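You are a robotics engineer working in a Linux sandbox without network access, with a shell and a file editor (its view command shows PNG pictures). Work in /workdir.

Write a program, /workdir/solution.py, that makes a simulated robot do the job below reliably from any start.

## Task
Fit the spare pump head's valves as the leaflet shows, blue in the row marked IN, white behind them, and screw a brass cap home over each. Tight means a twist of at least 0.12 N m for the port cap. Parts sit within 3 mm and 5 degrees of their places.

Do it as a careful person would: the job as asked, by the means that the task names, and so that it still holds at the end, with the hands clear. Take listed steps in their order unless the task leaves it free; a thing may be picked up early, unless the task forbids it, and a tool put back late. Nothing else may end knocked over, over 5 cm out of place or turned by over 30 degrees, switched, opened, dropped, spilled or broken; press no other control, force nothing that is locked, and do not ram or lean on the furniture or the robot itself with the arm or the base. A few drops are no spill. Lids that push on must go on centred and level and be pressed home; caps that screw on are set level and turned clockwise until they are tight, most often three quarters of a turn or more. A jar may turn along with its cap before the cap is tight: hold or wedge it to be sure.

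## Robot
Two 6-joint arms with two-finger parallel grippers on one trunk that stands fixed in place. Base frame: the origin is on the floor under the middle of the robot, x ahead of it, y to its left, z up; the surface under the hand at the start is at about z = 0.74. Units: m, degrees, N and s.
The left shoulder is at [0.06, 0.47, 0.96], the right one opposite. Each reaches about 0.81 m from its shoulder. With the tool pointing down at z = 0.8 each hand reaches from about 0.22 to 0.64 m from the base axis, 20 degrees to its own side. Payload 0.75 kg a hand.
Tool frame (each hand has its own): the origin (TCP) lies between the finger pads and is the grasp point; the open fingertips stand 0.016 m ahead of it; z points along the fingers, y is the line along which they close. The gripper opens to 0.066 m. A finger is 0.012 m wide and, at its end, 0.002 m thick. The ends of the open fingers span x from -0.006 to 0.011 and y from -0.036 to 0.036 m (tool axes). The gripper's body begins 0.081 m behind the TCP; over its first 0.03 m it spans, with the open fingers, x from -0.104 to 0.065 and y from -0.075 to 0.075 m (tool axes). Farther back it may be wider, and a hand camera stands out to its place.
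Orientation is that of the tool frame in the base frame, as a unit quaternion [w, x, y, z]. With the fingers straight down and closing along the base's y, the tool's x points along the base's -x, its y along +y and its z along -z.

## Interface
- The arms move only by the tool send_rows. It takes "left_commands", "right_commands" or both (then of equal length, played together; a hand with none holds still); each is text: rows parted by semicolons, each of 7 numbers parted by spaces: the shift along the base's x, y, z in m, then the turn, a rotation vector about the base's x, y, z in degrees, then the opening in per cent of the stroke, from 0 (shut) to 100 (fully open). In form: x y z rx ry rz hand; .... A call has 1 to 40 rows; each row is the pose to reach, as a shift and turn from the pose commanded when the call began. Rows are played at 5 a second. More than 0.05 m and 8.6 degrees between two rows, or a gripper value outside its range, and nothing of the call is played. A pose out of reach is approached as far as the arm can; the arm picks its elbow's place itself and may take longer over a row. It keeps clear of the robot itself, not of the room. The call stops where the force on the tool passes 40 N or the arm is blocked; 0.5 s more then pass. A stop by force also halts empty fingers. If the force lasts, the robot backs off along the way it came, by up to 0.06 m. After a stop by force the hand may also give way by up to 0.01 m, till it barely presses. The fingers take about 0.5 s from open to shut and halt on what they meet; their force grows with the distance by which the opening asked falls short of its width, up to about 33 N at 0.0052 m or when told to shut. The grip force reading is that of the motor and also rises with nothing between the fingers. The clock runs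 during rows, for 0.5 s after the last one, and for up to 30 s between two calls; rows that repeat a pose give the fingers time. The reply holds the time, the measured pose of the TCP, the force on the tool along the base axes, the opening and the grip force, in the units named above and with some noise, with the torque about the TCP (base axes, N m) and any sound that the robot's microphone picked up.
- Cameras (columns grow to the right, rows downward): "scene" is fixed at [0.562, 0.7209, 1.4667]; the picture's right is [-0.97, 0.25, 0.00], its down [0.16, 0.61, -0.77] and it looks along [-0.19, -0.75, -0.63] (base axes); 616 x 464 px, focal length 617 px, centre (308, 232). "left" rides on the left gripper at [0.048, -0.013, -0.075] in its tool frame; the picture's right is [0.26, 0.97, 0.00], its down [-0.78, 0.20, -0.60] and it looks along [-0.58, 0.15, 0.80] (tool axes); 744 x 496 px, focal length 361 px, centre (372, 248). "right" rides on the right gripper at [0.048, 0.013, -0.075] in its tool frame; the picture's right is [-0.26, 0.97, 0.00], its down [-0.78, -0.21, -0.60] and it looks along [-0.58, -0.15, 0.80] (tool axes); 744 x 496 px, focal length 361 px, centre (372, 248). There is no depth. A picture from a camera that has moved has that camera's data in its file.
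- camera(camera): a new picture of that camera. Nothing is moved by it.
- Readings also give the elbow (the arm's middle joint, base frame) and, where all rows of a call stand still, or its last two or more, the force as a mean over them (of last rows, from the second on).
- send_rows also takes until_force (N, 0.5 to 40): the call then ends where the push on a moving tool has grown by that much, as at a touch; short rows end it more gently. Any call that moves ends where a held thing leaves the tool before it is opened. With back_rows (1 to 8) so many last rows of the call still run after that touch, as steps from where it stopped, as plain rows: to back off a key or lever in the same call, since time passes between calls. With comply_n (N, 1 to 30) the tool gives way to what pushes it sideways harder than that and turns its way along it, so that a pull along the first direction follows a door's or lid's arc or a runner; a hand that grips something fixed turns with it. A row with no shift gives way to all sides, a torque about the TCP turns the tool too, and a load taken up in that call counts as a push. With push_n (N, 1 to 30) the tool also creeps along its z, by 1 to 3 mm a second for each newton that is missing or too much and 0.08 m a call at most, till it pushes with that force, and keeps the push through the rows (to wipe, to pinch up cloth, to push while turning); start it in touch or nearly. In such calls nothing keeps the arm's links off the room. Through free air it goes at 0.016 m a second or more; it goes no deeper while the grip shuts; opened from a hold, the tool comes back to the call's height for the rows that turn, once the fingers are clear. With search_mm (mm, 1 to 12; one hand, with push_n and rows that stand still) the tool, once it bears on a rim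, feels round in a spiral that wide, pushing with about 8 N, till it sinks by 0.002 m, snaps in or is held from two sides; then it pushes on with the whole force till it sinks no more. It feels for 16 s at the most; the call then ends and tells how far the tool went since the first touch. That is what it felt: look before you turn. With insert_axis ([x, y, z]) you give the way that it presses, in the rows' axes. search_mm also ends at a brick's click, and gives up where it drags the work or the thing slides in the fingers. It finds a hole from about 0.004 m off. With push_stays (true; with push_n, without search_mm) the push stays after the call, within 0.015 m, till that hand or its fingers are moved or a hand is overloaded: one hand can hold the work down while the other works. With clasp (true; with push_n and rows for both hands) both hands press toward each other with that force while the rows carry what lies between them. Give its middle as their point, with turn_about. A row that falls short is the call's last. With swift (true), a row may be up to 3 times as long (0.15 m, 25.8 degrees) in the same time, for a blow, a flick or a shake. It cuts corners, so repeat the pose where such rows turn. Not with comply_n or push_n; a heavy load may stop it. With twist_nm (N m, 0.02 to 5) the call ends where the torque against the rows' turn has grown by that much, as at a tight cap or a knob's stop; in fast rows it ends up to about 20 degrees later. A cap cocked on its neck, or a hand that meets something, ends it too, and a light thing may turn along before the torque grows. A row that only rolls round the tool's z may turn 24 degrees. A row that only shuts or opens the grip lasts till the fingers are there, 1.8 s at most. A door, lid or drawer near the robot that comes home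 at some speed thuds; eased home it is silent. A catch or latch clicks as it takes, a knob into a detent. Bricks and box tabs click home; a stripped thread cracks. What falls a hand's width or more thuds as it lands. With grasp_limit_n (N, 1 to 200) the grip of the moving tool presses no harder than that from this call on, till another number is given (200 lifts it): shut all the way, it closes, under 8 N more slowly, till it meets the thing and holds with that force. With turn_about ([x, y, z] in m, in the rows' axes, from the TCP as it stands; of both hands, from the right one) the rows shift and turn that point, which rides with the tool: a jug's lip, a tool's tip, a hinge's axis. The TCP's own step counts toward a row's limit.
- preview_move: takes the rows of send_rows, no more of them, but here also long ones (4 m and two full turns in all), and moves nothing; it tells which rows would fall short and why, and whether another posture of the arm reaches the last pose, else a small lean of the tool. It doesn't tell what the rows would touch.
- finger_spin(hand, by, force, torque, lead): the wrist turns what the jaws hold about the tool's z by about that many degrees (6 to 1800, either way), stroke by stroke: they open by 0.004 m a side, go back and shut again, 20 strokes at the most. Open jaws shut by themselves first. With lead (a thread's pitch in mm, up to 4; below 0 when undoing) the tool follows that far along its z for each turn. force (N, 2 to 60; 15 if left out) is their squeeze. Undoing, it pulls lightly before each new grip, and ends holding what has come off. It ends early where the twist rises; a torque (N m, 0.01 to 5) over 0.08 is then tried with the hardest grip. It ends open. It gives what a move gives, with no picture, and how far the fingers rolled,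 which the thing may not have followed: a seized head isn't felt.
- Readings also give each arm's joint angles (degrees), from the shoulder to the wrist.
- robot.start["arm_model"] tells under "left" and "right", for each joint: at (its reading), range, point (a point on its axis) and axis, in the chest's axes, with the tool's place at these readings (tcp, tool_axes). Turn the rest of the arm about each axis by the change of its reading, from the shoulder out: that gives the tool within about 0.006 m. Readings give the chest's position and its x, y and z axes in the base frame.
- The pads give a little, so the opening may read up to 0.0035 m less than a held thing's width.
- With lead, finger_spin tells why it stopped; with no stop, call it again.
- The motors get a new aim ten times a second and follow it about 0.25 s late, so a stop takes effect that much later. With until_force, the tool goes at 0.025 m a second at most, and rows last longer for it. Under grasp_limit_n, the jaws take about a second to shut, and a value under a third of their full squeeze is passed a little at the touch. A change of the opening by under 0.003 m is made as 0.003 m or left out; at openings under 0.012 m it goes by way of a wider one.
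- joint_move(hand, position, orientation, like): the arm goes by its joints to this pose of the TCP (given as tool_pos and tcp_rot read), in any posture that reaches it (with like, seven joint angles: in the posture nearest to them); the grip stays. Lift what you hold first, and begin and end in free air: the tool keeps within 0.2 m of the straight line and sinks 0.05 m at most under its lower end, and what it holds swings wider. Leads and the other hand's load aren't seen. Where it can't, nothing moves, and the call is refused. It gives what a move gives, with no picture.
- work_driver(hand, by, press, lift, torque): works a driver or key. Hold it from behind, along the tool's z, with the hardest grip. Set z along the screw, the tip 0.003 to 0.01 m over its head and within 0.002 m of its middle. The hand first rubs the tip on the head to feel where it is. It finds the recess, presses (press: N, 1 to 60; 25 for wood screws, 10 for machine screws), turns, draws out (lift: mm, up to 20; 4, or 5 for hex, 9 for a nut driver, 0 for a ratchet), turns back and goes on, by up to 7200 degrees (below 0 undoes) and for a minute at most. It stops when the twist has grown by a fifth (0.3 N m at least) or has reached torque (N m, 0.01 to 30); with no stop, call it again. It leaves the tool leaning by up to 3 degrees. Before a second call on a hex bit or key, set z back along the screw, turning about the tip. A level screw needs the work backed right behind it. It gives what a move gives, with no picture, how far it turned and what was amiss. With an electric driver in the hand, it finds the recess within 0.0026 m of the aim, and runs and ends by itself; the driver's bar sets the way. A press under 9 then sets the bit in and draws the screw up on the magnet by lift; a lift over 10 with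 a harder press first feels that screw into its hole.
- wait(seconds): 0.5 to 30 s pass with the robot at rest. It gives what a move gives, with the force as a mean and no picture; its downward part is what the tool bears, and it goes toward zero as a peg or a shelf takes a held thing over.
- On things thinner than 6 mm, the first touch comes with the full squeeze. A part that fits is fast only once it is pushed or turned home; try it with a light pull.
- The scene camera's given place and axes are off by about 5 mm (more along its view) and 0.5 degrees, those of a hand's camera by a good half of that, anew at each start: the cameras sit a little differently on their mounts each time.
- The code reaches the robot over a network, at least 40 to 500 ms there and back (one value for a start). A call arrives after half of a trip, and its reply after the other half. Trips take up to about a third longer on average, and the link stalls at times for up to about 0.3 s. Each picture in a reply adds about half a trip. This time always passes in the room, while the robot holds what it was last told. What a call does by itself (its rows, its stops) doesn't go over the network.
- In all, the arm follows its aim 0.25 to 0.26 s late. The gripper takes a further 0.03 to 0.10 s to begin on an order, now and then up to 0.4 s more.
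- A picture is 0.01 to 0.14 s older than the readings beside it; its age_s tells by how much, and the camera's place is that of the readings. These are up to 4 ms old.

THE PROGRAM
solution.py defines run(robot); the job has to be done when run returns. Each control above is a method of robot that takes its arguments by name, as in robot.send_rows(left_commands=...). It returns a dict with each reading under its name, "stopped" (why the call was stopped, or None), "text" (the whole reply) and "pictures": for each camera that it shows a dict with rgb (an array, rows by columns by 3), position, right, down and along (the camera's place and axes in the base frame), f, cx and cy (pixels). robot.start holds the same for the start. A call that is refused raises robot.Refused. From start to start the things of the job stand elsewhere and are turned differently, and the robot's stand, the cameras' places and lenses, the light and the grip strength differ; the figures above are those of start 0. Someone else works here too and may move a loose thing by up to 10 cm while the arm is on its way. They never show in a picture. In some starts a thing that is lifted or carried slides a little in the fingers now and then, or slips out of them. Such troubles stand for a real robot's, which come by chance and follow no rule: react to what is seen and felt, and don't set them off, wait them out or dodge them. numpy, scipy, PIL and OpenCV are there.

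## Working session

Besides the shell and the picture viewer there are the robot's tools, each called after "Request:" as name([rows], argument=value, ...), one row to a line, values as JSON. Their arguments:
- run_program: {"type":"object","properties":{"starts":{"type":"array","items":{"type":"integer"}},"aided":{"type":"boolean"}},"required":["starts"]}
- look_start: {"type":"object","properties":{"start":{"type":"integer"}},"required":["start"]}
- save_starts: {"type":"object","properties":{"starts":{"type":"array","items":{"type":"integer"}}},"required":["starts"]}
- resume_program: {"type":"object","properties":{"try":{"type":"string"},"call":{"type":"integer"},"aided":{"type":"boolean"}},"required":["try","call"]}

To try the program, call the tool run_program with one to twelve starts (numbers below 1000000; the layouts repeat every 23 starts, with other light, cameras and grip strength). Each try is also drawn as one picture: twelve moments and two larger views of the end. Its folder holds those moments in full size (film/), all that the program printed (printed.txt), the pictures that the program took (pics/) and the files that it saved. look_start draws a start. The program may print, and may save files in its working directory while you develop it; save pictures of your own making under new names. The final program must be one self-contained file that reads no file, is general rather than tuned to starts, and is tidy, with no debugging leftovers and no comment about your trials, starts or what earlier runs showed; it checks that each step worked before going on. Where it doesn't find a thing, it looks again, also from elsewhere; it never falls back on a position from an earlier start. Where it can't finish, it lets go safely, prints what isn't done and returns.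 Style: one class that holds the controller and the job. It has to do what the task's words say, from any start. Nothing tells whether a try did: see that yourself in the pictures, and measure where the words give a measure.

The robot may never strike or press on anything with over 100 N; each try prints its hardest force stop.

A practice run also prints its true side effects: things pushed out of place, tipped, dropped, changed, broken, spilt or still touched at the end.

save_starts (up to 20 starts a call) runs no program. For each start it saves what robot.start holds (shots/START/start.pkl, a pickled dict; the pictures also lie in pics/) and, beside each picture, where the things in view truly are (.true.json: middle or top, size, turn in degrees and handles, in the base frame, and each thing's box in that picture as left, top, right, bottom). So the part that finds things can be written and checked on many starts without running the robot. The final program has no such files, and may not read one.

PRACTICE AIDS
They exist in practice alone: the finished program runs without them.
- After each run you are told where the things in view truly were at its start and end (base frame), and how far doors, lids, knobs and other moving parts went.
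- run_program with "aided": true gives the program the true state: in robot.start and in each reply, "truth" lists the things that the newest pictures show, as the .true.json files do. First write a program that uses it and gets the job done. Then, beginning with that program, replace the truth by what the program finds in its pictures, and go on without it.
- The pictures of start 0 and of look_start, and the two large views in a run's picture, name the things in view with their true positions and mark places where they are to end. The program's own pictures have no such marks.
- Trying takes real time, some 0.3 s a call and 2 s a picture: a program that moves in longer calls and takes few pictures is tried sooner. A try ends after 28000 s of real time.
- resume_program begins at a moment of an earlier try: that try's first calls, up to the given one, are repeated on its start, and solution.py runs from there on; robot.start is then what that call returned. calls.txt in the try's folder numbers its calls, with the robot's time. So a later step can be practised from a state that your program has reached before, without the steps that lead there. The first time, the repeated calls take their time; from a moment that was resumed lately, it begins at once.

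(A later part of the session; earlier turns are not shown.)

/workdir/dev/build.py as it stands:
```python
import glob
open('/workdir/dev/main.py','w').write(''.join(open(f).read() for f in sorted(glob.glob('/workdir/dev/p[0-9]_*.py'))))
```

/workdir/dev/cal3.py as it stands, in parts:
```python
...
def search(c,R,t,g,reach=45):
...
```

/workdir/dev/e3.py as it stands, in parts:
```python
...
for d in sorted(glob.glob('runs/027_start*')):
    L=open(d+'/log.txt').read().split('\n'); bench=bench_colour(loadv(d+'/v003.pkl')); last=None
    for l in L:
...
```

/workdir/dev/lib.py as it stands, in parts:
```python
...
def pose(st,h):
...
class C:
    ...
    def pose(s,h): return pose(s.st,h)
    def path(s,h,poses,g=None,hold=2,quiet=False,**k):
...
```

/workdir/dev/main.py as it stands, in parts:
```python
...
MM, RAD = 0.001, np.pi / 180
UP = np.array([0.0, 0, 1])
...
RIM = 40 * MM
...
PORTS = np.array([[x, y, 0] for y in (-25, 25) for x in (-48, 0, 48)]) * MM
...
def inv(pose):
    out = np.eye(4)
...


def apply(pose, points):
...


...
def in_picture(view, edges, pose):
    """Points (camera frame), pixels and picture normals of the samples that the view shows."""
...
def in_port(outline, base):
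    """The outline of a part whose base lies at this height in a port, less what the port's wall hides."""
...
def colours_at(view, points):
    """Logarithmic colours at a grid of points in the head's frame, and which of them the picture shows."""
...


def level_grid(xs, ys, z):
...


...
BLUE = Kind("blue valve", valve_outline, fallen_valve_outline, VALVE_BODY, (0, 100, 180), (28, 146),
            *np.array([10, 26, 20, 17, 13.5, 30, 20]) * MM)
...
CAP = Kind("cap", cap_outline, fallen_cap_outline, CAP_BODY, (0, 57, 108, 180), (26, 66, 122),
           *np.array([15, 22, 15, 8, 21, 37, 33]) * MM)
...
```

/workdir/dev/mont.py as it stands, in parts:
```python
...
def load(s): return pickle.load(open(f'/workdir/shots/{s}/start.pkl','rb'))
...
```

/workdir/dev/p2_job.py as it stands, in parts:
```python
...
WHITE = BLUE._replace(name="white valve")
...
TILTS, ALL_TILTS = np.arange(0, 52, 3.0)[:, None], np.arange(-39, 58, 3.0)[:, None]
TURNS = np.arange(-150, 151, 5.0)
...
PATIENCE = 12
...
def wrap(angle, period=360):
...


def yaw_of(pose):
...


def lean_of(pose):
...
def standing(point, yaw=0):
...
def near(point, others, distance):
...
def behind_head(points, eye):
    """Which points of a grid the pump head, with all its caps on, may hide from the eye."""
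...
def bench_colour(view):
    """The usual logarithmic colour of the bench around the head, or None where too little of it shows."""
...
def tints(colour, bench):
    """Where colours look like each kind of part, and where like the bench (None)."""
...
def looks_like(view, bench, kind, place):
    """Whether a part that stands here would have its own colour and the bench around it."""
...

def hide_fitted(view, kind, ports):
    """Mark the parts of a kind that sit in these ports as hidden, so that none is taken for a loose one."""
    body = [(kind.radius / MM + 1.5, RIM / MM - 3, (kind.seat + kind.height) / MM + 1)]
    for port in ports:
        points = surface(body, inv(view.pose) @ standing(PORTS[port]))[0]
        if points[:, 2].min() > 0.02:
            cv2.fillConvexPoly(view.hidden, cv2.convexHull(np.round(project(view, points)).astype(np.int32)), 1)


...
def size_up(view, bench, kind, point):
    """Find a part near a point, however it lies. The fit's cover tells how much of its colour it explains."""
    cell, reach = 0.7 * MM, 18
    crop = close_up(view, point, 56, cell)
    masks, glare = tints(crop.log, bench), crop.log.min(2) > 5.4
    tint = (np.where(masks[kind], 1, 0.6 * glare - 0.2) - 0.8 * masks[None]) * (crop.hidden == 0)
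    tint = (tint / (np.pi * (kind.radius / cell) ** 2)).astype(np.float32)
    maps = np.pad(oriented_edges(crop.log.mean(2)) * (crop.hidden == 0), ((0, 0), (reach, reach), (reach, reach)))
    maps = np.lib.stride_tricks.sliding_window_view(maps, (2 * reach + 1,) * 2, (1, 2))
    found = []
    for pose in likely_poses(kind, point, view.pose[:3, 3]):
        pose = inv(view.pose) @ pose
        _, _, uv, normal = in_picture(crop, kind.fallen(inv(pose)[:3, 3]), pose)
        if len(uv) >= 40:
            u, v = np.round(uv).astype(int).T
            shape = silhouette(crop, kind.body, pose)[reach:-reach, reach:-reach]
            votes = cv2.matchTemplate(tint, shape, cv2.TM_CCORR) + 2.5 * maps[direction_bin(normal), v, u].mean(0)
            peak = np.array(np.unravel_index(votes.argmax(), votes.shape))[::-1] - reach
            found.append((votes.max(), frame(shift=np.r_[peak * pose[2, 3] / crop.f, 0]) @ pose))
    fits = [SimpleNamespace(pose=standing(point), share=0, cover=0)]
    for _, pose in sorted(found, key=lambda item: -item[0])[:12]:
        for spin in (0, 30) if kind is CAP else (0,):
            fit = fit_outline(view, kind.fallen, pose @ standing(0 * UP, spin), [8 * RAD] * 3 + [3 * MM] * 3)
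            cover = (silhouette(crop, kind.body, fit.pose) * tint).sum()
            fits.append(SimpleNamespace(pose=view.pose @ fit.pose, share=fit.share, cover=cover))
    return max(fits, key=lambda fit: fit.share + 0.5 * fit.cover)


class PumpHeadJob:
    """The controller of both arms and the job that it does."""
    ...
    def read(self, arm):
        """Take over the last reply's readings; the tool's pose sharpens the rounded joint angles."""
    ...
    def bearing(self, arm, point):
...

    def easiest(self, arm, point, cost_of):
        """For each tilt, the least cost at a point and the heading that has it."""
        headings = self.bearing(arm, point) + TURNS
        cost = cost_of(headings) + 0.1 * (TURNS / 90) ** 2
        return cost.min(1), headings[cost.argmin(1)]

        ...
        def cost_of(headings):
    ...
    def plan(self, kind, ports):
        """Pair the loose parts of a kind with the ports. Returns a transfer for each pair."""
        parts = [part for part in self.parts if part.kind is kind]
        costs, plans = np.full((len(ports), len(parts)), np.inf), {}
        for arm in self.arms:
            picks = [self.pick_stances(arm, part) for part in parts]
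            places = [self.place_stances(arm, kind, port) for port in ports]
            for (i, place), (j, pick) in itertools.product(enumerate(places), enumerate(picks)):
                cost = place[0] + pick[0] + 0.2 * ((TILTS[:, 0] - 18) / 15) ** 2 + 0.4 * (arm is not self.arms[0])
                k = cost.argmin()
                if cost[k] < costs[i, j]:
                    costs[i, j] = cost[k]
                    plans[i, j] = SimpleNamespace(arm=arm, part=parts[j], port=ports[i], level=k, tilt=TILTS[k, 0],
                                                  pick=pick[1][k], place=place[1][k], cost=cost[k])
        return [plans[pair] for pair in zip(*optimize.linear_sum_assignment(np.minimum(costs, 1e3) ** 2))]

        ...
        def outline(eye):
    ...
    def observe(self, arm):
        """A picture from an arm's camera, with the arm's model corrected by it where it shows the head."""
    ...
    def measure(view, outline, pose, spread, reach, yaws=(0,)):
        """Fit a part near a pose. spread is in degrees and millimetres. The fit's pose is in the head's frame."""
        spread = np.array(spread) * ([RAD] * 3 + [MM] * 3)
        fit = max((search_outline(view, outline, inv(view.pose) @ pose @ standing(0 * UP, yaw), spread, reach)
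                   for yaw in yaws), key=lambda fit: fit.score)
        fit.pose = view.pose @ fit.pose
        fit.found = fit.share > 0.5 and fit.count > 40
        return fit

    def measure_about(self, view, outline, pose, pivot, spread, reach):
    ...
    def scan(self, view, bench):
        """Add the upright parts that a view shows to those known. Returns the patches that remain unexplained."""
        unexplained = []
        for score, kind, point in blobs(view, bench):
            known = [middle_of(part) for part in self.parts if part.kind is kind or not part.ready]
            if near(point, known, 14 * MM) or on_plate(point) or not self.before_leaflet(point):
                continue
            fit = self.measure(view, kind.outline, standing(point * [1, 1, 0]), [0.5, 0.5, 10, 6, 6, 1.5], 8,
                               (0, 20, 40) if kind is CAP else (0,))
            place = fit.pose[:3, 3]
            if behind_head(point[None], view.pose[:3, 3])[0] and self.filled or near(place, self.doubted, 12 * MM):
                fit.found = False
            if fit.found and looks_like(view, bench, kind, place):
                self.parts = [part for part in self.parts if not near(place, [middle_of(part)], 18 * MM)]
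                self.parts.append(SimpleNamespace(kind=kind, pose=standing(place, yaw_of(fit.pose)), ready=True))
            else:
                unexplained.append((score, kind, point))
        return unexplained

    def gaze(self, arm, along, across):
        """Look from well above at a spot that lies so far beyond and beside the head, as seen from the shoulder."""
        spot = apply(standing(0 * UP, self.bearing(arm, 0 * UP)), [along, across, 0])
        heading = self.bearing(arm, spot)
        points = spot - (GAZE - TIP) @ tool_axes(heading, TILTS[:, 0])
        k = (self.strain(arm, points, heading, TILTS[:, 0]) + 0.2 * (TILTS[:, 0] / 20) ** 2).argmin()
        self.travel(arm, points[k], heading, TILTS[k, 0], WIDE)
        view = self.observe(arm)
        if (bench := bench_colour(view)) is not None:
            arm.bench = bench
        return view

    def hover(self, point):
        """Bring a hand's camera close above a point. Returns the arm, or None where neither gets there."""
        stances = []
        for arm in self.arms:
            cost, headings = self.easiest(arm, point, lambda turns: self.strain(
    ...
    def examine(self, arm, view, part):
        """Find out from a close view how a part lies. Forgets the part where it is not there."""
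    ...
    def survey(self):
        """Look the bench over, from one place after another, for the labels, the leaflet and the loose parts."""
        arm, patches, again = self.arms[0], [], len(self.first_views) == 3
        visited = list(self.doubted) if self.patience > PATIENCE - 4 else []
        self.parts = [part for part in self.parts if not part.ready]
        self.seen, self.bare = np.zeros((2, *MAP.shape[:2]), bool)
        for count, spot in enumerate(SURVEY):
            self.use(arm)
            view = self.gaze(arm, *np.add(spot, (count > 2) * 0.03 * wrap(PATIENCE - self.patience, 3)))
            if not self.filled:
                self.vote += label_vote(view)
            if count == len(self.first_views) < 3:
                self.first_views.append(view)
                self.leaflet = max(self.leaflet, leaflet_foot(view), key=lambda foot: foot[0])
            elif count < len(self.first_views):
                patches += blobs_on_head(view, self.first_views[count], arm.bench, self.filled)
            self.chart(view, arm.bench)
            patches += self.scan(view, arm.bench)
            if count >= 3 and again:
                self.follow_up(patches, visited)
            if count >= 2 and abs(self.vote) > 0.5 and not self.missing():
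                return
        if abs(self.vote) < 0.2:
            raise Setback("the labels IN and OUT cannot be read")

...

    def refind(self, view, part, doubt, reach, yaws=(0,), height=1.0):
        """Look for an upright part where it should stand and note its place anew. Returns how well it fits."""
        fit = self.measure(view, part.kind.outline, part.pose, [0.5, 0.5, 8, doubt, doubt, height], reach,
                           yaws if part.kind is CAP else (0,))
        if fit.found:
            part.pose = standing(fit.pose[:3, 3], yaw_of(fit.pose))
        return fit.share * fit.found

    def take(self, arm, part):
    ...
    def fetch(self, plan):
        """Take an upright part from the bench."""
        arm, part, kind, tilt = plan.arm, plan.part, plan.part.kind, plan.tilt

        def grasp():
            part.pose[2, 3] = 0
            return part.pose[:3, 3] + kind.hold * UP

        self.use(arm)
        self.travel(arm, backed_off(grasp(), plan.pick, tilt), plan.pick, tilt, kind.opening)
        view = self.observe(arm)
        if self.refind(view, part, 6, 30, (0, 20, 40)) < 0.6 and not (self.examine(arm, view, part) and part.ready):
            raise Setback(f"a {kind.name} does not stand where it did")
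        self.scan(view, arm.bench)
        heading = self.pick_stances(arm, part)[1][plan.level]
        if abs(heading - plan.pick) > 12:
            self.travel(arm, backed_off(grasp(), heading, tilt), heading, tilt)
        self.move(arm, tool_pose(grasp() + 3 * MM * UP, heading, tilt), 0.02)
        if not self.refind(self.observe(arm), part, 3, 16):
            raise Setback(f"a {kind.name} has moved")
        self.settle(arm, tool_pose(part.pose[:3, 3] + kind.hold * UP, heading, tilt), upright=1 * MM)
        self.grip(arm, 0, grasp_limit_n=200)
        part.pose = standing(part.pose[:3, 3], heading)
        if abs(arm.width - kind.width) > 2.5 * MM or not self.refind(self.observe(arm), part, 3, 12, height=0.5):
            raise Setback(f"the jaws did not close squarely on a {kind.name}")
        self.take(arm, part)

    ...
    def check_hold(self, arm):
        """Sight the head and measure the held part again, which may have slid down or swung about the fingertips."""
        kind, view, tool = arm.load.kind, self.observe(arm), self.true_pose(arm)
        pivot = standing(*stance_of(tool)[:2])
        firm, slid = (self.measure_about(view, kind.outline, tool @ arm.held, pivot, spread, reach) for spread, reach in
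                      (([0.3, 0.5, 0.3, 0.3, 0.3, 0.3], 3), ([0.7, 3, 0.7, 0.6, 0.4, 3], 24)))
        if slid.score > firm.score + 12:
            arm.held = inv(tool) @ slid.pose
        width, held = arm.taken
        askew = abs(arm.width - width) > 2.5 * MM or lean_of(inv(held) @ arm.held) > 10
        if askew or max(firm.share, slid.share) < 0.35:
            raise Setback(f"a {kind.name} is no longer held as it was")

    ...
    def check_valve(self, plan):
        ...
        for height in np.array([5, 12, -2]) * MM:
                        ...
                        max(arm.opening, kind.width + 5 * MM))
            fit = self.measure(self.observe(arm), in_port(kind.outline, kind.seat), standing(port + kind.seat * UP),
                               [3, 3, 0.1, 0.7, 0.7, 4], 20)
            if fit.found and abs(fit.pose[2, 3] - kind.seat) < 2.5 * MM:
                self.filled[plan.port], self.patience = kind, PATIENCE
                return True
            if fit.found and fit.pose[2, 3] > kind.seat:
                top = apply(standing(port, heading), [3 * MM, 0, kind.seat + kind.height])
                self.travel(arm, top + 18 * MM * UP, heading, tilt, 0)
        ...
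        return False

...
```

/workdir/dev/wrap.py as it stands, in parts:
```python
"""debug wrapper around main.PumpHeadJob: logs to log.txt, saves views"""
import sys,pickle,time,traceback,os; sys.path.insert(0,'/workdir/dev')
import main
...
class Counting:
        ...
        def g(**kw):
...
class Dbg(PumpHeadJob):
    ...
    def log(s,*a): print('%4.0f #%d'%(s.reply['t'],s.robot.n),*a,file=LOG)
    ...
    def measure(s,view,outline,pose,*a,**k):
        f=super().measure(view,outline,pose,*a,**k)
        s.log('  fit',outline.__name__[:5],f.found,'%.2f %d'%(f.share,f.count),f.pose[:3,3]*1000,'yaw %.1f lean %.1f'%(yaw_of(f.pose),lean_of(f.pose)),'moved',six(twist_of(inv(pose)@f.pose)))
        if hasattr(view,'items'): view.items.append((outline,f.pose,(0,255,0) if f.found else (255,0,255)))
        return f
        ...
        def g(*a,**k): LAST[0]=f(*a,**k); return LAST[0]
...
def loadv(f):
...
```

View /workdir/view/a.png

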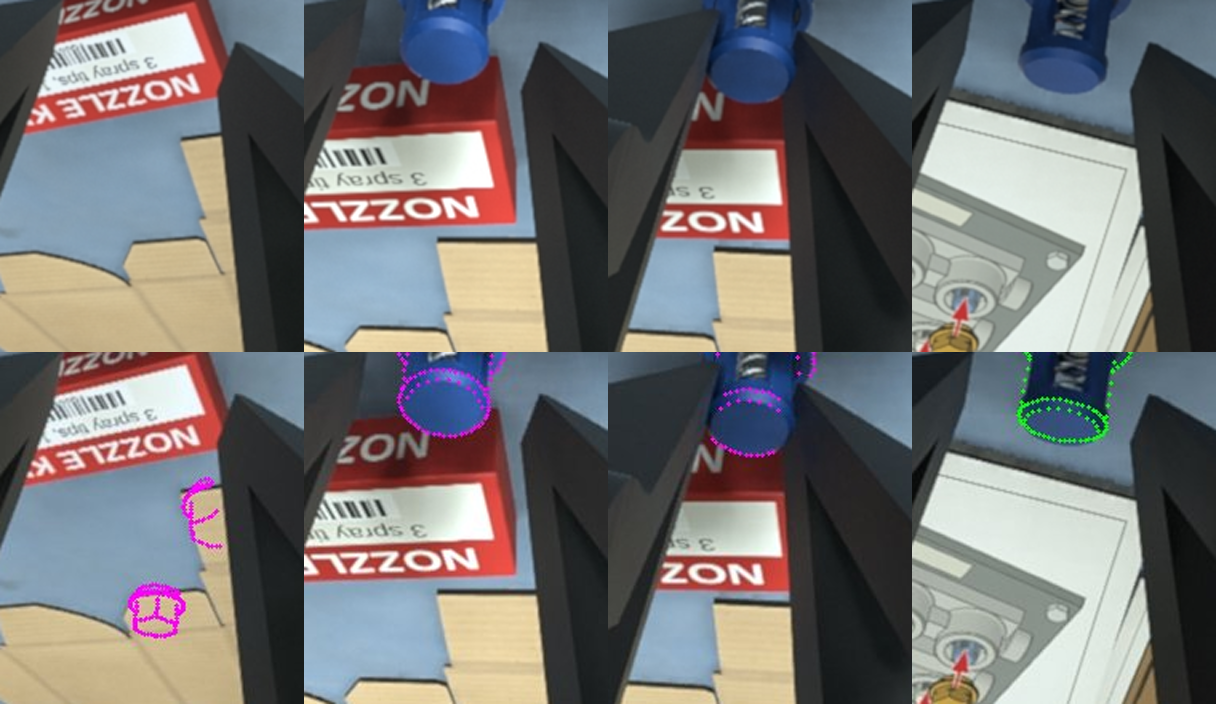

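```bash
cd /workdir && cat > dev/e4.py <<'EOF'
"""share statistics of the fits in each stage"""
import glob,re,numpy as np,collections
S=collections.defaultdict(list)
for d in sorted(glob.glob('runs/02[2-9]_start*')+glob.glob('runs/03*_start*')):
    try: L=open(d+'/log.txt').read().split('\n')
    except: continue
    stage=None
    for i,l in enumerate(L):
        if ' PLAN ' in l: kind=re.search('blue|white|cap',l).group(0); stage=0; first=False
        elif 'SETBACK' in l or 'CHECKPOINT' in l: stage=None
        elif stage is None: continue
        elif '  look ' in l:
            fits=[]
            for x in L[i+1:i+9]:
                if ' fit ' in x: fits.append((x.split()[3],float(x.split()[5]),int(x.split()[6])))
                elif 'sight' not in x: break
            prev=next(x for x in L[i-1::-1] if ' tip ' in x); w=float(re.search(r' w([0-9.]+)',prev).group(1))
            if not fits or w>60: continue
            stage+=1; tag=f'{d[5:]}:{l.split()[-1]}'
            if stage<=3: S[kind,'fetch%d'%stage].append((fits[0][1],fits[0][2],tag))
            elif len(fits)==2 and w<(15 if kind!='cap' else 23): S[kind,'hold'].append((max(f[1] for f in fits),fits[0][2],tag))
            else: S[kind,'port'].append((max(f[1] for f in fits),fits[0][2],tag))
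for k in sorted(S):
    v=sorted(S[k]); print(k,len(v),np.percentile([x[0] for x in v],[1,5,25,50]).round(2),' '.join('%.2f/%d@%s'%(a,b,c.replace('_start','s')) for a,b,c in v[:5]))
EOF
python3 dev/e4.py
```

```text
('blue', 'fetch1') 161 [0.37 0.56 0.68 0.74] 0.32/153@029s72:42 0.36/153@029s70:16 0.38/155@027s59:15 0.50/153@029s76:46 0.53/154@029s71:105
('blue', 'fetch2') 158 [0.43 0.49 0.67 0.72] 0.03/152@029s75:17 0.42/152@029s71:112 0.44/152@029s71:70 0.48/150@029s71:106 0.48/151@029s71:142
('blue', 'fetch3') 147 [0.48 0.56 0.66 0.7 ] 0.43/103@029s71:160 0.47/107@027s54:16 0.50/104@029s76:48 0.51/96@027s56:55 0.53/91@027s56:82
('blue', 'hold') 131 [0.52 0.57 0.64 0.69] 0.51/96@027s56:56 0.52/113@029s74:26 0.53/96@027s56:61 0.53/99@029s74:46 0.54/114@028s67:11
('blue', 'port') 113 [0.52 0.58 0.67 0.72] 0.48/88@029s74:48 0.52/102@029s74:49 0.55/87@027s56:62 0.56/90@029s74:32 0.57/87@029s76:50
('cap', 'fetch1') 271 [0.34 0.48 0.69 0.75] 0.31/138@028s68:87 0.31/139@027s54:194 0.33/140@027s54:136 0.35/139@027s55:150 0.36/139@029s72:154
('cap', 'fetch2') 250 [0.58 0.63 0.72 0.76] 0.01/130@026s50:60 0.02/137@026s47:53 0.58/136@029s76:152 0.59/136@027s55:146 0.61/130@029s74:132
('cap', 'fetch3') 248 [0.59 0.64 0.71 0.74] 0.52/91@027s55:147 0.56/101@029s70:133 0.59/97@029s74:128 0.60/87@029s74:133 0.60/87@029s76:153
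('cap', 'hold') 222 [0.58 0.62 0.69 0.72] 0.51/88@029s74:142 0.55/87@029s76:154 0.58/85@029s74:152 0.58/103@026s47:50 0.59/87@029s76:159
('cap', 'port') 641 [0.61 0.66 0.73 0.76] 0.59/137@028s63:101 0.60/136@029s76:135 0.61/130@022s43:98 0.61/130@022s43:99 0.61/131@029s76:124
('white', 'fetch1') 122 [0.58 0.63 0.7  0.74] 0.22/153@029s70:97 0.58/152@029s76:79 0.60/153@029s74:87 0.61/153@027s56:137 0.61/154@027s56:92
('white', 'fetch2') 121 [0.52 0.59 0.66 0.69] 0.07/154@026s51:22 0.52/151@029s74:88 0.53/152@029s74:58 0.57/150@029s76:80 0.57/152@027s58:88
('white', 'fetch3') 120 [0.51 0.58 0.63 0.68] 0.51/104@029s74:59 0.51/110@027s56:139 0.52/106@029s74:89 0.53/117@029s76:81 0.54/93@029s74:53
('white', 'hold') 137 [0.45 0.49 0.58 0.62] 0.42/109@027s56:140 0.45/106@029s74:91 0.45/115@029s74:82 0.46/105@029s74:90 0.47/96@022s43:25
('white', 'port') 109 [0.6  0.63 0.7  0.74] 0.59/83@029s74:85 0.60/93@027s58:59 0.62/83@029s74:84 0.62/84@029s76:88 0.62/98@028s64:35
```

```bash
cd /workdir && sed -n 160,170p dev/p1_vision.py; sed -n 228,280p dev/p1_vision.py; sed -n 324,340p dev/p1_vision.py;  sed -n 360,368p dev/p1_vision.py
```

```text
def valve_outline(eye):
    """An upright valve's visible edges in its own frame: origin under the base."""
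    ring = circle(10 * MM, 9.4 * MM, 48)
    lower = np.vstack([ring, near_side(eye, 7.4, 9.8, 24), near_side(eye, 9.9, 6.6, 32), near_side(eye, 9.6, 3, 32),
                       flanks(eye, 7.4, 11, 24, 6), flanks(eye, 10, 4, 9, 3)])
    return np.vstack([circle(7.45 * MM, 24.9 * MM, 48), near_side(eye, 6.3, 26, 24),
                      lower[~behind(lower, eye, (0, 0), 7.3 * MM, 0.010, 0.026)]])


def in_picture(view, edges, pose):
    """Points (camera frame), pixels and picture normals of the samples that the view shows."""
    points = apply(pose, edges[:, :3])
    uv = project(view, points)
    height, width = view.hidden.shape
    keep = np.flatnonzero((points[:, 2] > 0.012) & (uv > 3).all(1) & (uv < [width - 4, height - 4]).all(1))
    keep = keep[view.hidden[uv[keep, 1].astype(int), uv[keep, 0].astype(int)] == 0]
    tangent = project(view, points[keep] + 1e-5 * edges[keep, 3:6] @ pose[:3, :3].T) - uv[keep]
    tangent /= np.linalg.norm(tangent, axis=1, keepdims=True) + 1e-12
    return edges[keep], points[keep], uv[keep], np.c_[tangent[:, 1], -tangent[:, 0]]


def edge_peaks(view, uv, normal, reach):
    """Offsets along the normals at which the picture has an edge, with strengths from 0 to 1."""
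    steps = np.arange(-reach - 1, reach + 1.01, 0.5)
    line = uv[:, None] + normal[:, None] * steps[:, None]
    side = normal[:, None, ::-1] * [1, -1]
    profile = sum(sample(view.log, line + side * k) for k in (-2, -1, 0, 1, 2)) / 5
    slope = np.sqrt(((profile[:, 2:] - profile[:, :-2]) ** 2).mean(2))
    left, mid, right = slope[:, :-2], slope[:, 1:-1], slope[:, 2:]
    peak = (mid > left) & (mid >= right)
    offset = steps[2:-2] + np.where(peak, 0.25 * (left - right) / np.minimum(left - 2 * mid + right, -1e-9), 0)
    return offset, peak * mid ** 2 / (mid ** 2 + 0.04 ** 2)


def fit_outline(view, outline, guess, spread, start=None, blurs=(2.5, 2, 1.5, 1, 0.8, 0.8)):
    """Refine a thing's pose in the camera frame on the picture's edges.

    spread holds the guess's standard deviations: turns, then shifts, in the thing's frame.
    """
    pose = guess if start is None else start
    prior = np.diag(1 / np.square(spread))
    for blur in blurs:
        edges, points, uv, normal = in_picture(view, outline(inv(pose)[:3, 3]), pose)
        if len(edges) < 12:
            return SimpleNamespace(pose=guess, score=0, share=0, count=0, info=prior * 0)
        pull = np.c_[normal, -(normal * points[:, :2]).sum(1) / points[:, 2]] * view.f / points[:, 2:] @ pose[:3, :3]
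        jacobian = np.c_[np.cross(edges[:, :3], pull), pull]
        offset, strength = edge_peaks(view, uv, normal, np.ceil(2.5 * blur))
        home, step = twist_of(inv(pose) @ guess), np.zeros(6)
        for _ in range(6):
            weight = strength * np.exp(-0.5 * ((offset - (jacobian @ step)[:, None]) / blur) ** 2)
            total = weight.sum(1)
            miss, trust = (weight * offset).sum(1) / (total + 1e-9), total / (total + 0.3)
            info = jacobian.T @ (jacobian * trust[:, None]) / (2 * blur) ** 2
            step = np.linalg.solve(info + prior, jacobian.T @ (trust * miss) / (2 * blur) ** 2 + prior @ home)
        pose = pose @ nudge(step)
    hits = weight.max(1)
    home = twist_of(inv(pose) @ guess)
    return SimpleNamespace(pose=pose, score=hits.sum() - 0.25 * len(hits) - 0.5 * home @ prior @ home,
                           share=hits.mean(), count=len(hits), info=info)


def search_outline(view, outline, guess, spread, reach, tries=3):
    """Like fit_outline, but first slides the outline over the picture by up to reach pixels."""
    _, points, uv, normal = in_picture(view, outline(inv(guess)[:3, 3]), guess)
    if len(uv) < 12:
        return fit_outline(view, outline, guess, spread)
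    low = np.floor(uv.min(0)).astype(int) - reach - 14
    size = np.ceil(uv.max(0)).astype(int) + reach + 15 - low
    grid = np.dstack(np.meshgrid(np.arange(size[0]), np.arange(size[1]))) + low
    maps = oriented_edges(sample(view.log.mean(2), grid)) * (sample(view.hidden, grid) == 0)
    votes = sum(maps[k, v - reach:v + reach + 1, u - reach:u + reach + 1]
                for k, (u, v) in zip(direction_bin(normal), np.round(uv - low).astype(int)))
    peaks = np.argwhere(votes == ndimage.maximum_filter(votes, 5))
    peaks = peaks[np.argsort(-votes[tuple(peaks.T)])[:tries], ::-1] - reach
    metres = np.median(points[:, 2]) / view.f
    starts = [guess] + [frame(shift=np.r_[peak * metres, 0]) @ guess for peak in peaks if np.abs(peak).max() > 2]
    return max((fit_outline(view, outline, guess, spread, start) for start in starts), key=lambda fit: fit.score)

def in_port(outline, base):
    """The outline of a part whose base lies at this height in a port, less what the port's wall hides."""
    def visible(eye):
        edges = outline(eye)
        share = (RIM - base - edges[:, 2]) / (eye[2] - edges[:, 2])
        at_rim = edges[:, :2] + (eye[:2] - edges[:, :2]) * share[:, None]
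        return edges[(share < 0) | (np.hypot(*at_rim.T) < 12 * MM)]
    return visible
```

```bash
cd /workdir && grep -E "EXAMINE" runs/02[1-9]_start*/log.txt | grep -E "(True|False) 0\.(3[0-9]|4[0-9]) " | sed 's/runs\///; s/\/log.txt//' | cut -c1-125
```

```text
021_start4:  66 #41 EXAMINE blue valve True 0.45 0.77 [-182.8 -47.1 9.7] lean 102 low 4.5 False
021_start6: 200 #115 EXAMINE white valve False 0.30 1.34 [150.0 119.0 14.0] lean 8 low 5.1 False
027_start54: 787 #476 EXAMINE cap False 0.31 0.56 [-154.0 -88.7 12.7] lean 64 low 2.2 False
027_start56: 461 #276 EXAMINE white valve False 0.36 1.11 [-240.0 185.0 14.0] lean 98 low 6.8 False
027_start56: 489 #287 EXAMINE white valve False 0.30 1.19 [154.5 197.0 14.0] lean 19 low 1.8 False
027_start56: 560 #316 EXAMINE white valve True 0.42 1.54 [46.5 33.4 37.1] lean 31 low 21.1 False
027_start56: 709 #389 EXAMINE white valve False 0.30 1.19 [154.5 195.5 14.0] lean 18 low 2.7 False
027_start56: 782 #418 EXAMINE white valve False 0.36 1.57 [52.5 71.0 14.0] lean 31 low 22.2 False
027_start56: 801 #424 EXAMINE white valve False 0.31 1.11 [-220.5 -14.5 14.0] lean 101 low -7.5 False
027_start56: 880 #462 EXAMINE white valve False 0.34 -0.01 [126.0 -163.0 14.0] lean 173 low -7.6 False
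027_start56: 914 #478 EXAMINE white valve False 0.34 0.77 [210.0 -130.0 14.0] lean 97 low -0.3 False
027_start59: 464 #242 EXAMINE white valve True 0.41 0.25 [223.6 -115.5 19.0] lean 92 low 9.2 False
027_start59: 496 #257 EXAMINE white valve False 0.30 1.24 [163.5 159.5 14.0] lean 9 low 5.6 False
027_start59: 501 #259 EXAMINE white valve False 0.37 0.95 [210.0 -127.0 14.0] lean 101 low -8.2 False
027_start59: 504 #261 EXAMINE white valve False 0.34 0.26 [205.5 -47.5 14.0] lean 102 low -6.0 False
027_start59: 567 #286 EXAMINE white valve False 0.32 0.57 [-4.5 75.5 14.0] lean 40 low -9.9 False
027_start59: 574 #288 EXAMINE white valve True 0.40 1.33 [45.0 46.0 21.0] lean 25 low 5.3 False
027_start59: 580 #290 EXAMINE white valve True 0.47 0.95 [47.4 34.0 34.8] lean 47 low 19.0 False
027_start61: 295 #183 EXAMINE blue valve True 0.46 0.72 [-205.5 -210.8 9.3] lean 98 low 0.5 False
027_start61: 426 #280 EXAMINE white valve False 0.34 1.07 [205.5 -164.5 14.0] lean 100 low 6.6 False
027_start61: 492 #310 EXAMINE white valve False 0.45 -0.24 [207.0 -239.5 14.0] lean 91 low 4.7 False
027_start61: 690 #430 EXAMINE cap True 0.49 0.96 [-26.5 12.7 48.0] lean 35 low 33.5 False
029_start73: 351 #190 EXAMINE white valve False 0.31 1.02 [27.5 28.0 34.0] lean 43 low 33.9 False
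029_start73: 369 #198 EXAMINE white valve False 0.32 0.87 [14.0 91.0 34.0] lean 105 low 12.7 False
029_start73: 473 #248 EXAMINE white valve False 0.32 1.15 [129.0 107.0 14.0] lean 105 low 8.7 False
029_start75: 396 #242 EXAMINE white valve False 0.33 0.50 [-241.5 150.5 14.0] lean 99 low 3.6 False
029_start75: 586 #356 EXAMINE cap False 0.41 -0.01 [-52.5 72.5 14.0] lean 59 low 23.9 False
029_start75: 703 #419 EXAMINE cap False 0.44 -0.02 [58.5 72.5 14.0] lean 41 low -5.2 False
029_start75:1027 #586 EXAMINE cap False 0.31 -0.07 [-52.5 72.5 14.0] lean 54 low 27.1 False
029_start75:1033 #588 EXAMINE cap False 0.48 -0.01 [58.5 72.5 14.0] lean 64 low -6.7 False
029_start76: 317 #190 EXAMINE white valve False 0.34 0.95 [202.5 -161.5 14.0] lean 99 low 9.4 False
029_start77: 501 #322 EXAMINE cap True 0.47 0.99 [15.0 -111.0 14.9] lean 59 low -3.2 False
029_start77: 520 #332 EXAMINE cap True 0.49 0.98 [13.9 -110.5 14.5] lean 54 low -1.7 False
```

```bash
cd /workdir && cat > dev/e5.py <<'EOF'
"""share of the seated-valve fit at ports that are empty, in close views"""
import sys,glob,re; sys.path.insert(0,'/workdir/dev')
from wrap import *
out=[]
for d in sorted(glob.glob('runs/02[89]_start*')):
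    for f in sorted(glob.glob(d+'/v0[0-6]*.pkl')):
        dd=pickle.load(open(f,'rb')); eye=dd['pose'][:3,3]
        if len(dd['filled'])>4 or not .1<eye[2]<.19: continue
        v=None
        for p in range(6):
            if p in dd['filled']: continue
            l=apply(inv(dd['pose']),PORTS[p]+RIM*UP); uv=l[:2]/l[2]*dd['f']+dd['centre']
            if l[2]>0 and np.linalg.norm(eye[:2]-PORTS[p][:2])<.07 and abs(uv[0]-372)<200 and 30<uv[1]<300:
                v=v or loadv(f); g=PumpHeadJob.measure(v,in_port(valve_outline,BLUE.seat),standing(PORTS[p]+BLUE.seat*UP),[3,3,.1,.7,.7,4],20)
                if g.count>60: out.append((round(g.share,2),round(g.pose[2,3]*1000),g.count,f[5:-4].replace('_start','s'),p))
out.sort(reverse=True); print(len(out)); print(*out[:40],sep='\n'); print(np.percentile([o[0] for o in out],[50,75,90]))
EOF
python3 dev/e5.py; rm -f log.txt
```

```text
18
(np.float64(0.49), 25, 79, '029s73/v038', 0)
(np.float64(0.49), 21, 86, '029s73/v054', 2)
(np.float64(0.46), 22, 87, '028s62/v029', 4)
(np.float64(0.44), 15, 80, '029s75/v062', 1)
(np.float64(0.42), 23, 86, '029s77/v068', 4)
(np.float64(0.41), 23, 93, '028s68/v014', 1)
(np.float64(0.4), 21, 89, '028s63/v019', 1)
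(np.float64(0.39), 22, 88, '028s68/v029', 4)
(np.float64(0.38), 22, 106, '029s72/v016', 0)
(np.float64(0.38), 22, 106, '029s72/v015', 0)
(np.float64(0.38), 21, 95, '029s73/v059', 4)
(np.float64(0.37), 23, 109, '029s72/v017', 0)
(np.float64(0.36), 23, 108, '029s72/v018', 0)
(np.float64(0.35), 22, 93, '029s74/v046', 0)
(np.float64(0.35), 22, 92, '029s72/v016', 1)
(np.float64(0.33), 23, 110, '029s72/v019', 0)
(np.float64(0.33), 22, 79, '029s72/v018', 1)
(np.float64(0.31), 22, 89, '029s74/v047', 0)
[0.4 0.4 0.5]
```

```bash
cd /workdir && cat > dev/e5.py <<'EOF'
"""share and top colour of the seated-valve fit at empty and filled ports, in close views"""
import sys,glob,re; sys.path.insert(0,'/workdir/dev')
from wrap import *
out=[]
for d in sorted(glob.glob('runs/02[6789]_start*')):
    bench=bench_colour(loadv(d+'/v003.pkl')); L=open(d+'/log.txt').read(); cnt={}
    fs=sorted(glob.glob(d+'/v0[0-9]*.pkl')); ds=[pickle.load(open(f,'rb')) for f in fs]
    for f,dd,nx in zip(fs,ds,ds[2:]):
        eye=dd['pose'][:3,3]
        if 'cap' in dd['filled'].values() or not .1<eye[2]<.19 or dd['arm']!='left': continue
        v=None
        for p in range(6):
            k=dd['filled'].get(p)
            if k!=nx['filled'].get(p): continue
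            l=apply(inv(dd['pose']),PORTS[p]+RIM*UP); uv=l[:2]/l[2]*dd['f']+dd['centre']
            if l[2]>0 and np.linalg.norm(eye[:2]-PORTS[p][:2])<.1 and abs(uv[0]-372)<260 and 30<uv[1]<300 and cnt.get(k,0)<6:
                v=v or loadv(f); g=PumpHeadJob.measure(v,in_port(valve_outline,BLUE.seat),standing(PORTS[p]+BLUE.seat*UP),[3,3,.1,.7,.7,4],20)
                if g.count>70:
                    cnt[k]=cnt.get(k,0)+1; st=np.arange(-4,4.1,1)*MM
                    c,sh=colours_at(v,apply(g.pose,level_grid(st,st,26*MM).reshape(-1,3)).reshape(9,9,3)); c=c-bench
                    if sh.all(): out.append((str(k),g.share,g.pose[2,3]*1000,c[...,1].mean(),(c[...,0]-c[...,2]).mean(),c[...,1].std(),f[5:-4].replace('_start','s'),p))
pickle.dump(out,open('dev/ports.pkl','wb'))
for k in ('None','blue valve','white valve'):
    A=np.array([o[1:6] for o in out if o[0]==k]); print(k,len(A))
    for j,n in enumerate(['share','z','green','warm','std']): print('  ',n,np.round(np.percentile(A[:,j],[0,2,10,50,90,98,100]),2).tolist())
EOF
python3 dev/e5.py; rm -f log.txt
```

```text
None 141
   share [0.21, 0.24, 0.27, 0.32, 0.38, 0.4, 0.42]
   z [8.8, 9.33, 10.95, 21.43, 22.09, 22.93, 23.37]
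   green [-1.13, -0.95, -0.84, -0.49, -0.17, 0.07, 0.28]
   warm [-0.7, 0.15, 0.2, 0.22, 0.23, 0.24, 0.24]
   std [0.01, 0.09, 0.16, 0.29, 0.34, 0.36, 0.42]
blue valve 190
   share [0.55, 0.58, 0.63, 0.72, 0.76, 0.79, 0.81]
   z [19.02, 19.17, 19.41, 19.82, 20.2, 20.53, 20.73]
   green [-0.8, -0.67, -0.6, -0.43, -0.27, -0.2, -0.06]
   warm [-0.83, -0.81, -0.77, -0.69, -0.59, -0.5, -0.48]
   std [0.01, 0.01, 0.01, 0.03, 0.05, 0.06, 0.07]
white valve 118
   share [0.5, 0.6, 0.64, 0.73, 0.8, 0.83, 0.86]
   z [19.81, 20.05, 20.17, 20.5, 20.75, 20.93, 21.17]
   green [-0.02, 0.02, 0.12, 0.34, 0.5, 0.6, 0.66]
   warm [0.07, 0.18, 0.25, 0.27, 0.29, 0.31, 0.31]
   std [0.0, 0.0, 0.01, 0.03, 0.04, 0.06, 0.08]
```

```bash
cd /workdir && python3 - <<'EOF'
p='dev/p2_job.py'; s=open(p).read()
def rep(old,new):
    global s
    assert s.count(old)==1,(s.count(old),old); s=s.replace(old,new)
rep('''        fit.pose = view.pose @ fit.pose
        fit.found = fit.share > 0.5 and fit.count > 40
        return fit
''','''        fit.pose = view.pose @ fit.pose
        fit.share *= fit.count > 40
        return fit
''')
rep('''            if behind_head(point[None], view.pose[:3, 3])[0] and self.filled or near(place, self.doubted, 12 * MM):
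                fit.found = False
            if fit.found and looks_like(view, bench, kind, place):
''','''            unsure = behind_head(point[None], view.pose[:3, 3])[0] and self.filled or near(place, self.doubted, 12 * MM)
            if fit.share > 0.5 and not unsure and looks_like(view, bench, kind, place):
''')
rep('''        if fit.found:
            part.pose = standing(fit.pose[:3, 3], yaw_of(fit.pose))
        return fit.share * fit.found
''','''        if fit.share > least:
            part.pose = standing(fit.pose[:3, 3], yaw_of(fit.pose))
        return fit.share > least
''')
rep('''    def refind(self, view, part, doubt, reach, yaws=(0,), height=1.0):
        """Look for an upright part where it should stand and note its place anew. Returns how well it fits."""
''','''    def refind(self, view, part, doubt, reach, least=0.36, yaws=(0,), height=1.0):
        """Look for an upright part where it should stand and note its place anew. Returns whether it is there."""
''')
rep('''        if self.refind(view, part, 6, 30, (0, 20, 40)) < 0.6 and not (self.examine(arm, view, part) and part.ready):
''','''        if not (self.refind(view, part, 6, 30, 0.6, (0, 20, 40)) or self.examine(arm, view, part) and part.ready):
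''')
rep('''askew or max(firm.share, slid.share) < 0.35:''','''askew or max(firm.share, slid.share) < 0.32:''')
rep('''            fit = self.measure(self.observe(arm), in_port(kind.outline, kind.seat), standing(port + kind.seat * UP),
                               [3, 3, 0.1, 0.7, 0.7, 4], 20)
            if fit.found and abs(fit.pose[2, 3] - kind.seat) < 2.5 * MM:
                self.filled[plan.port], self.patience = kind, PATIENCE
                return True
            if fit.found and fit.pose[2, 3] > kind.seat:
''','''            view = self.observe(arm)
            fit = self.measure(view, in_port(kind.outline, kind.seat), standing(port + kind.seat * UP),
                               [3, 3, 0.1, 0.7, 0.7, 4], 20)
            found = fit.share > (0.38 if plain_top(view, arm.bench, kind, fit.pose) else 0.55)
            if found and abs(fit.pose[2, 3] - kind.seat) < 2.5 * MM:
                self.filled[plan.port], self.patience = kind, PATIENCE
                return True
            if found and fit.pose[2, 3] > kind.seat:
''')
rep('''def hide_fitted(view, kind, ports):''','''def plain_top(view, bench, kind, pose):
    """Whether the top of a valve at this pose shows as an even disc of that valve's colour."""
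    steps = np.arange(-4, 5) * MM
    colour, shown = colours_at(view, apply(pose, level_grid(steps, steps, kind.height)))
    return shown.sum() > 30 and colour[shown][:, 1].std() < 0.1 and tints(colour[shown].mean(0), bench)[kind]


def hide_fitted(view, kind, ports):''')
rep('''    def easiest(self, arm, point, cost_of):
        """For each tilt, the least cost at a point and the heading that has it."""
        headings = self.bearing(arm, point) + TURNS
        cost = cost_of(headings) + 0.1 * (TURNS / 90) ** 2
''','''    def variation(self):
        """0 while all goes well and then 1 and -1 in turn, so that what has failed is tried in another way."""
        return wrap(PATIENCE - self.patience, 3)

    def easiest(self, arm, point, cost_of):
        """For each tilt, the least cost at a point and the heading that has it."""
        headings = self.bearing(arm, point) + TURNS
        cost = cost_of(headings) + 0.1 * (TURNS / 90 - 0.4 * self.variation()) ** 2
''')
rep('''        costs, plans = np.full((len(ports), len(parts)), np.inf), {}
''','''        costs, plans = np.full((len(ports), len(parts)), np.inf), {}
        tilt_cost = 0.2 * ((TILTS[:, 0] - 18 - 6 * self.variation()) / 15) ** 2
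''')
rep('''cost = place[0] + pick[0] + 0.2 * ((TILTS[:, 0] - 18) / 15) ** 2 + 0.4 * (arm is not self.arms[0])''','''cost = place[0] + pick[0] + tilt_cost + 0.4 * (arm is not self.arms[0])''')
rep('''(count > 2) * 0.03 * wrap(PATIENCE - self.patience, 3)))''','''(count > 2) * 0.03 * self.variation()))''')
open(p,'w').write(s)
w=open('dev/wrap.py').read()
w=w.replace("s.log('  fit',outline.__name__[:5],f.found,","s.log('  fit',outline.__name__[:5],f.share>.5,").replace("(0,255,0) if f.found else","(0,255,0) if f.share>.5 else")
open('dev/wrap.py','w').write(w)
EOF
python3 dev/build.py && python3 dev/unused.py; awk 'length>120' dev/main.py | wc -l; grep -n "\.found" dev/main.py; python3 - <<'EOF'
import sys,re,collections; sys.path.insert(0,'/workdir/dev')
from wrap import *
out=pickle.load(open('dev/ports.pkl','rb')); C=collections.Counter(); B={}
for k,sh,z,g,wm,sd,tag,p in out[::3]:
    d='runs/'+tag.split('/')[0].replace('s','_start'); v=loadv(d+'/'+tag.split('/')[1]+'.pkl')
    if d not in B: B[d]=bench_colour(loadv(d+'/v003.pkl'))
    f=PumpHeadJob.measure(v,in_port(valve_outline,BLUE.seat),standing(PORTS[p]+BLUE.seat*UP),[3,3,.1,.7,.7,4],20)
    C[k,bool(plain_top(v,B[d],BLUE,f.pose)),bool(plain_top(v,B[d],WHITE,f.pose))]+=1
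print(C)
EOF
rm -f log.txt
```

```text
['__init__']
set()
0
Counter({('blue valve', True, False): 70, ('None', False, False): 40, ('white valve', False, True): 39, ('white valve', False, False): 1})
```

```bash
cd /workdir && cat > dev/e6.py <<'EOF'
import sys,glob,re; sys.path.insert(0,'/workdir/dev')
from wrap import *
K={k.name:k for k in (BLUE,WHITE,CAP)}; T=[]
for d in sorted(glob.glob('runs/029_start*')):
    L=open(d+'/log.txt').read().split('\n'); bench=bench_colour(loadv(d+'/v003.pkl')); last=None
    for l in L:
        if '  look ' in l: last=int(l.split()[-1])
        if 'EXAMINE' in l and float(re.search(r'(True|False) ([0-9.]+)',l).group(2))>.4 and d[-2:]!='71':
            kind=next(k for nme,k in K.items() if nme in l); p=np.array(re.search(r'\[(.*?)\]',l).group(1).split(),float)*MM
            v=loadv(d+'/v%03d.pkl'%last); hide_fitted(v,kind,[q for q,nme in v.d['filled'].items() if nme==kind.name])
            f=size_up(v,bench,kind,p); pose=inv(v.pose)@f.pose; n=len(in_picture(v,kind.fallen(inv(pose)[:3,3]),pose)[2])
            T.append((n,kind.name[0],'%.2f %.2f'%(f.share,f.cover),round(lean_of(f.pose))))
T.sort(); print(len(T),*T[:14],sep='\n')
EOF
python3 dev/e6.py; rm -f log.txt; grep -h " fit " runs/02[79]_start*/log.txt | awk '$6>0.4 && $7<=60' | cut -c1-90 | head
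```

```text
116
(13, 'c', '0.72 -0.00', 120)
(24, 'c', '0.41 -0.01', 59)
(24, 'c', '0.48 -0.01', 64)
(30, 'c', '0.44 -0.02', 41)
(146, 'c', '0.48 0.96', 62)
(147, 'c', '0.57 1.06', 2)
(147, 'c', '0.68 1.04', 2)
(148, 'b', '0.56 1.06', 1)
(148, 'b', '0.67 1.09', 2)
(148, 'b', '0.70 1.11', 0)
(148, 'w', '0.65 1.16', 2)
(148, 'w', '0.67 0.97', 3)
(149, 'b', '0.70 1.07', 1)
(149, 'b', '0.71 1.07', 0)
 131 #90   fit cap_o False 0.41 54 [-429.0 72.3 1.1] yaw 20.3 lean 0.1 moved [-0.0 -0.1 20
 152 #107   fit cap_o True 0.55 52 [-375.6 -46.8 0.7] yaw 41.4 lean 0.0 moved [0.0 0.0 41.
 485 #311   fit cap_o True 0.55 56 [-375.6 -46.8 0.6] yaw 41.9 lean 0.0 moved [0.0 0.0 41.
 615 #376   fit cap_o True 0.54 58 [-375.2 -47.6 0.6] yaw -0.0 lean 0.0 moved [0.0 0.0 -0.
 669 #406   fit valve False 0.48 59 [-247.0 130.2 0.9] yaw 0.0 lean 0.0 moved [-0.0 -0.0 -
 903 #547   fit cap_o True 0.55 54 [-375.3 -47.8 0.7] yaw -0.1 lean 0.0 moved [-0.0 0.0 -0
  13 #7   fit valve True 0.59 58 [-57.8 -129.0 0.1] yaw -0.0 lean 0.2 moved [0.2 -0.1 -0.0
  22 #11   fit valve False 0.43 57 [154.8 125.1 0.3] yaw -0.0 lean 0.0 moved [0.0 -0.0 -0.
  48 #30   fit valve True 0.62 57 [-57.8 -128.8 0.1] yaw -0.0 lean 0.2 moved [0.2 -0.0 0.0
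 232 #161   fit valve True 0.60 57 [-58.3 -128.8 0.1] yaw -0.0 lean 0.2 moved [0.2 -0.0 -0
```

```bash
cd /workdir && python3 - <<'EOF'
p='dev/p2_job.py'; s=open(p).read()
old='''share=fit.share, cover=cover))'''
assert s.count(old)==1; s=s.replace(old,'''share=fit.share * (fit.count > 80), cover=cover))''')
open(p,'w').write(s)
EOF
python3 dev/build.py; awk 'length>120' dev/main.py | wc -l
```

```text
0
```

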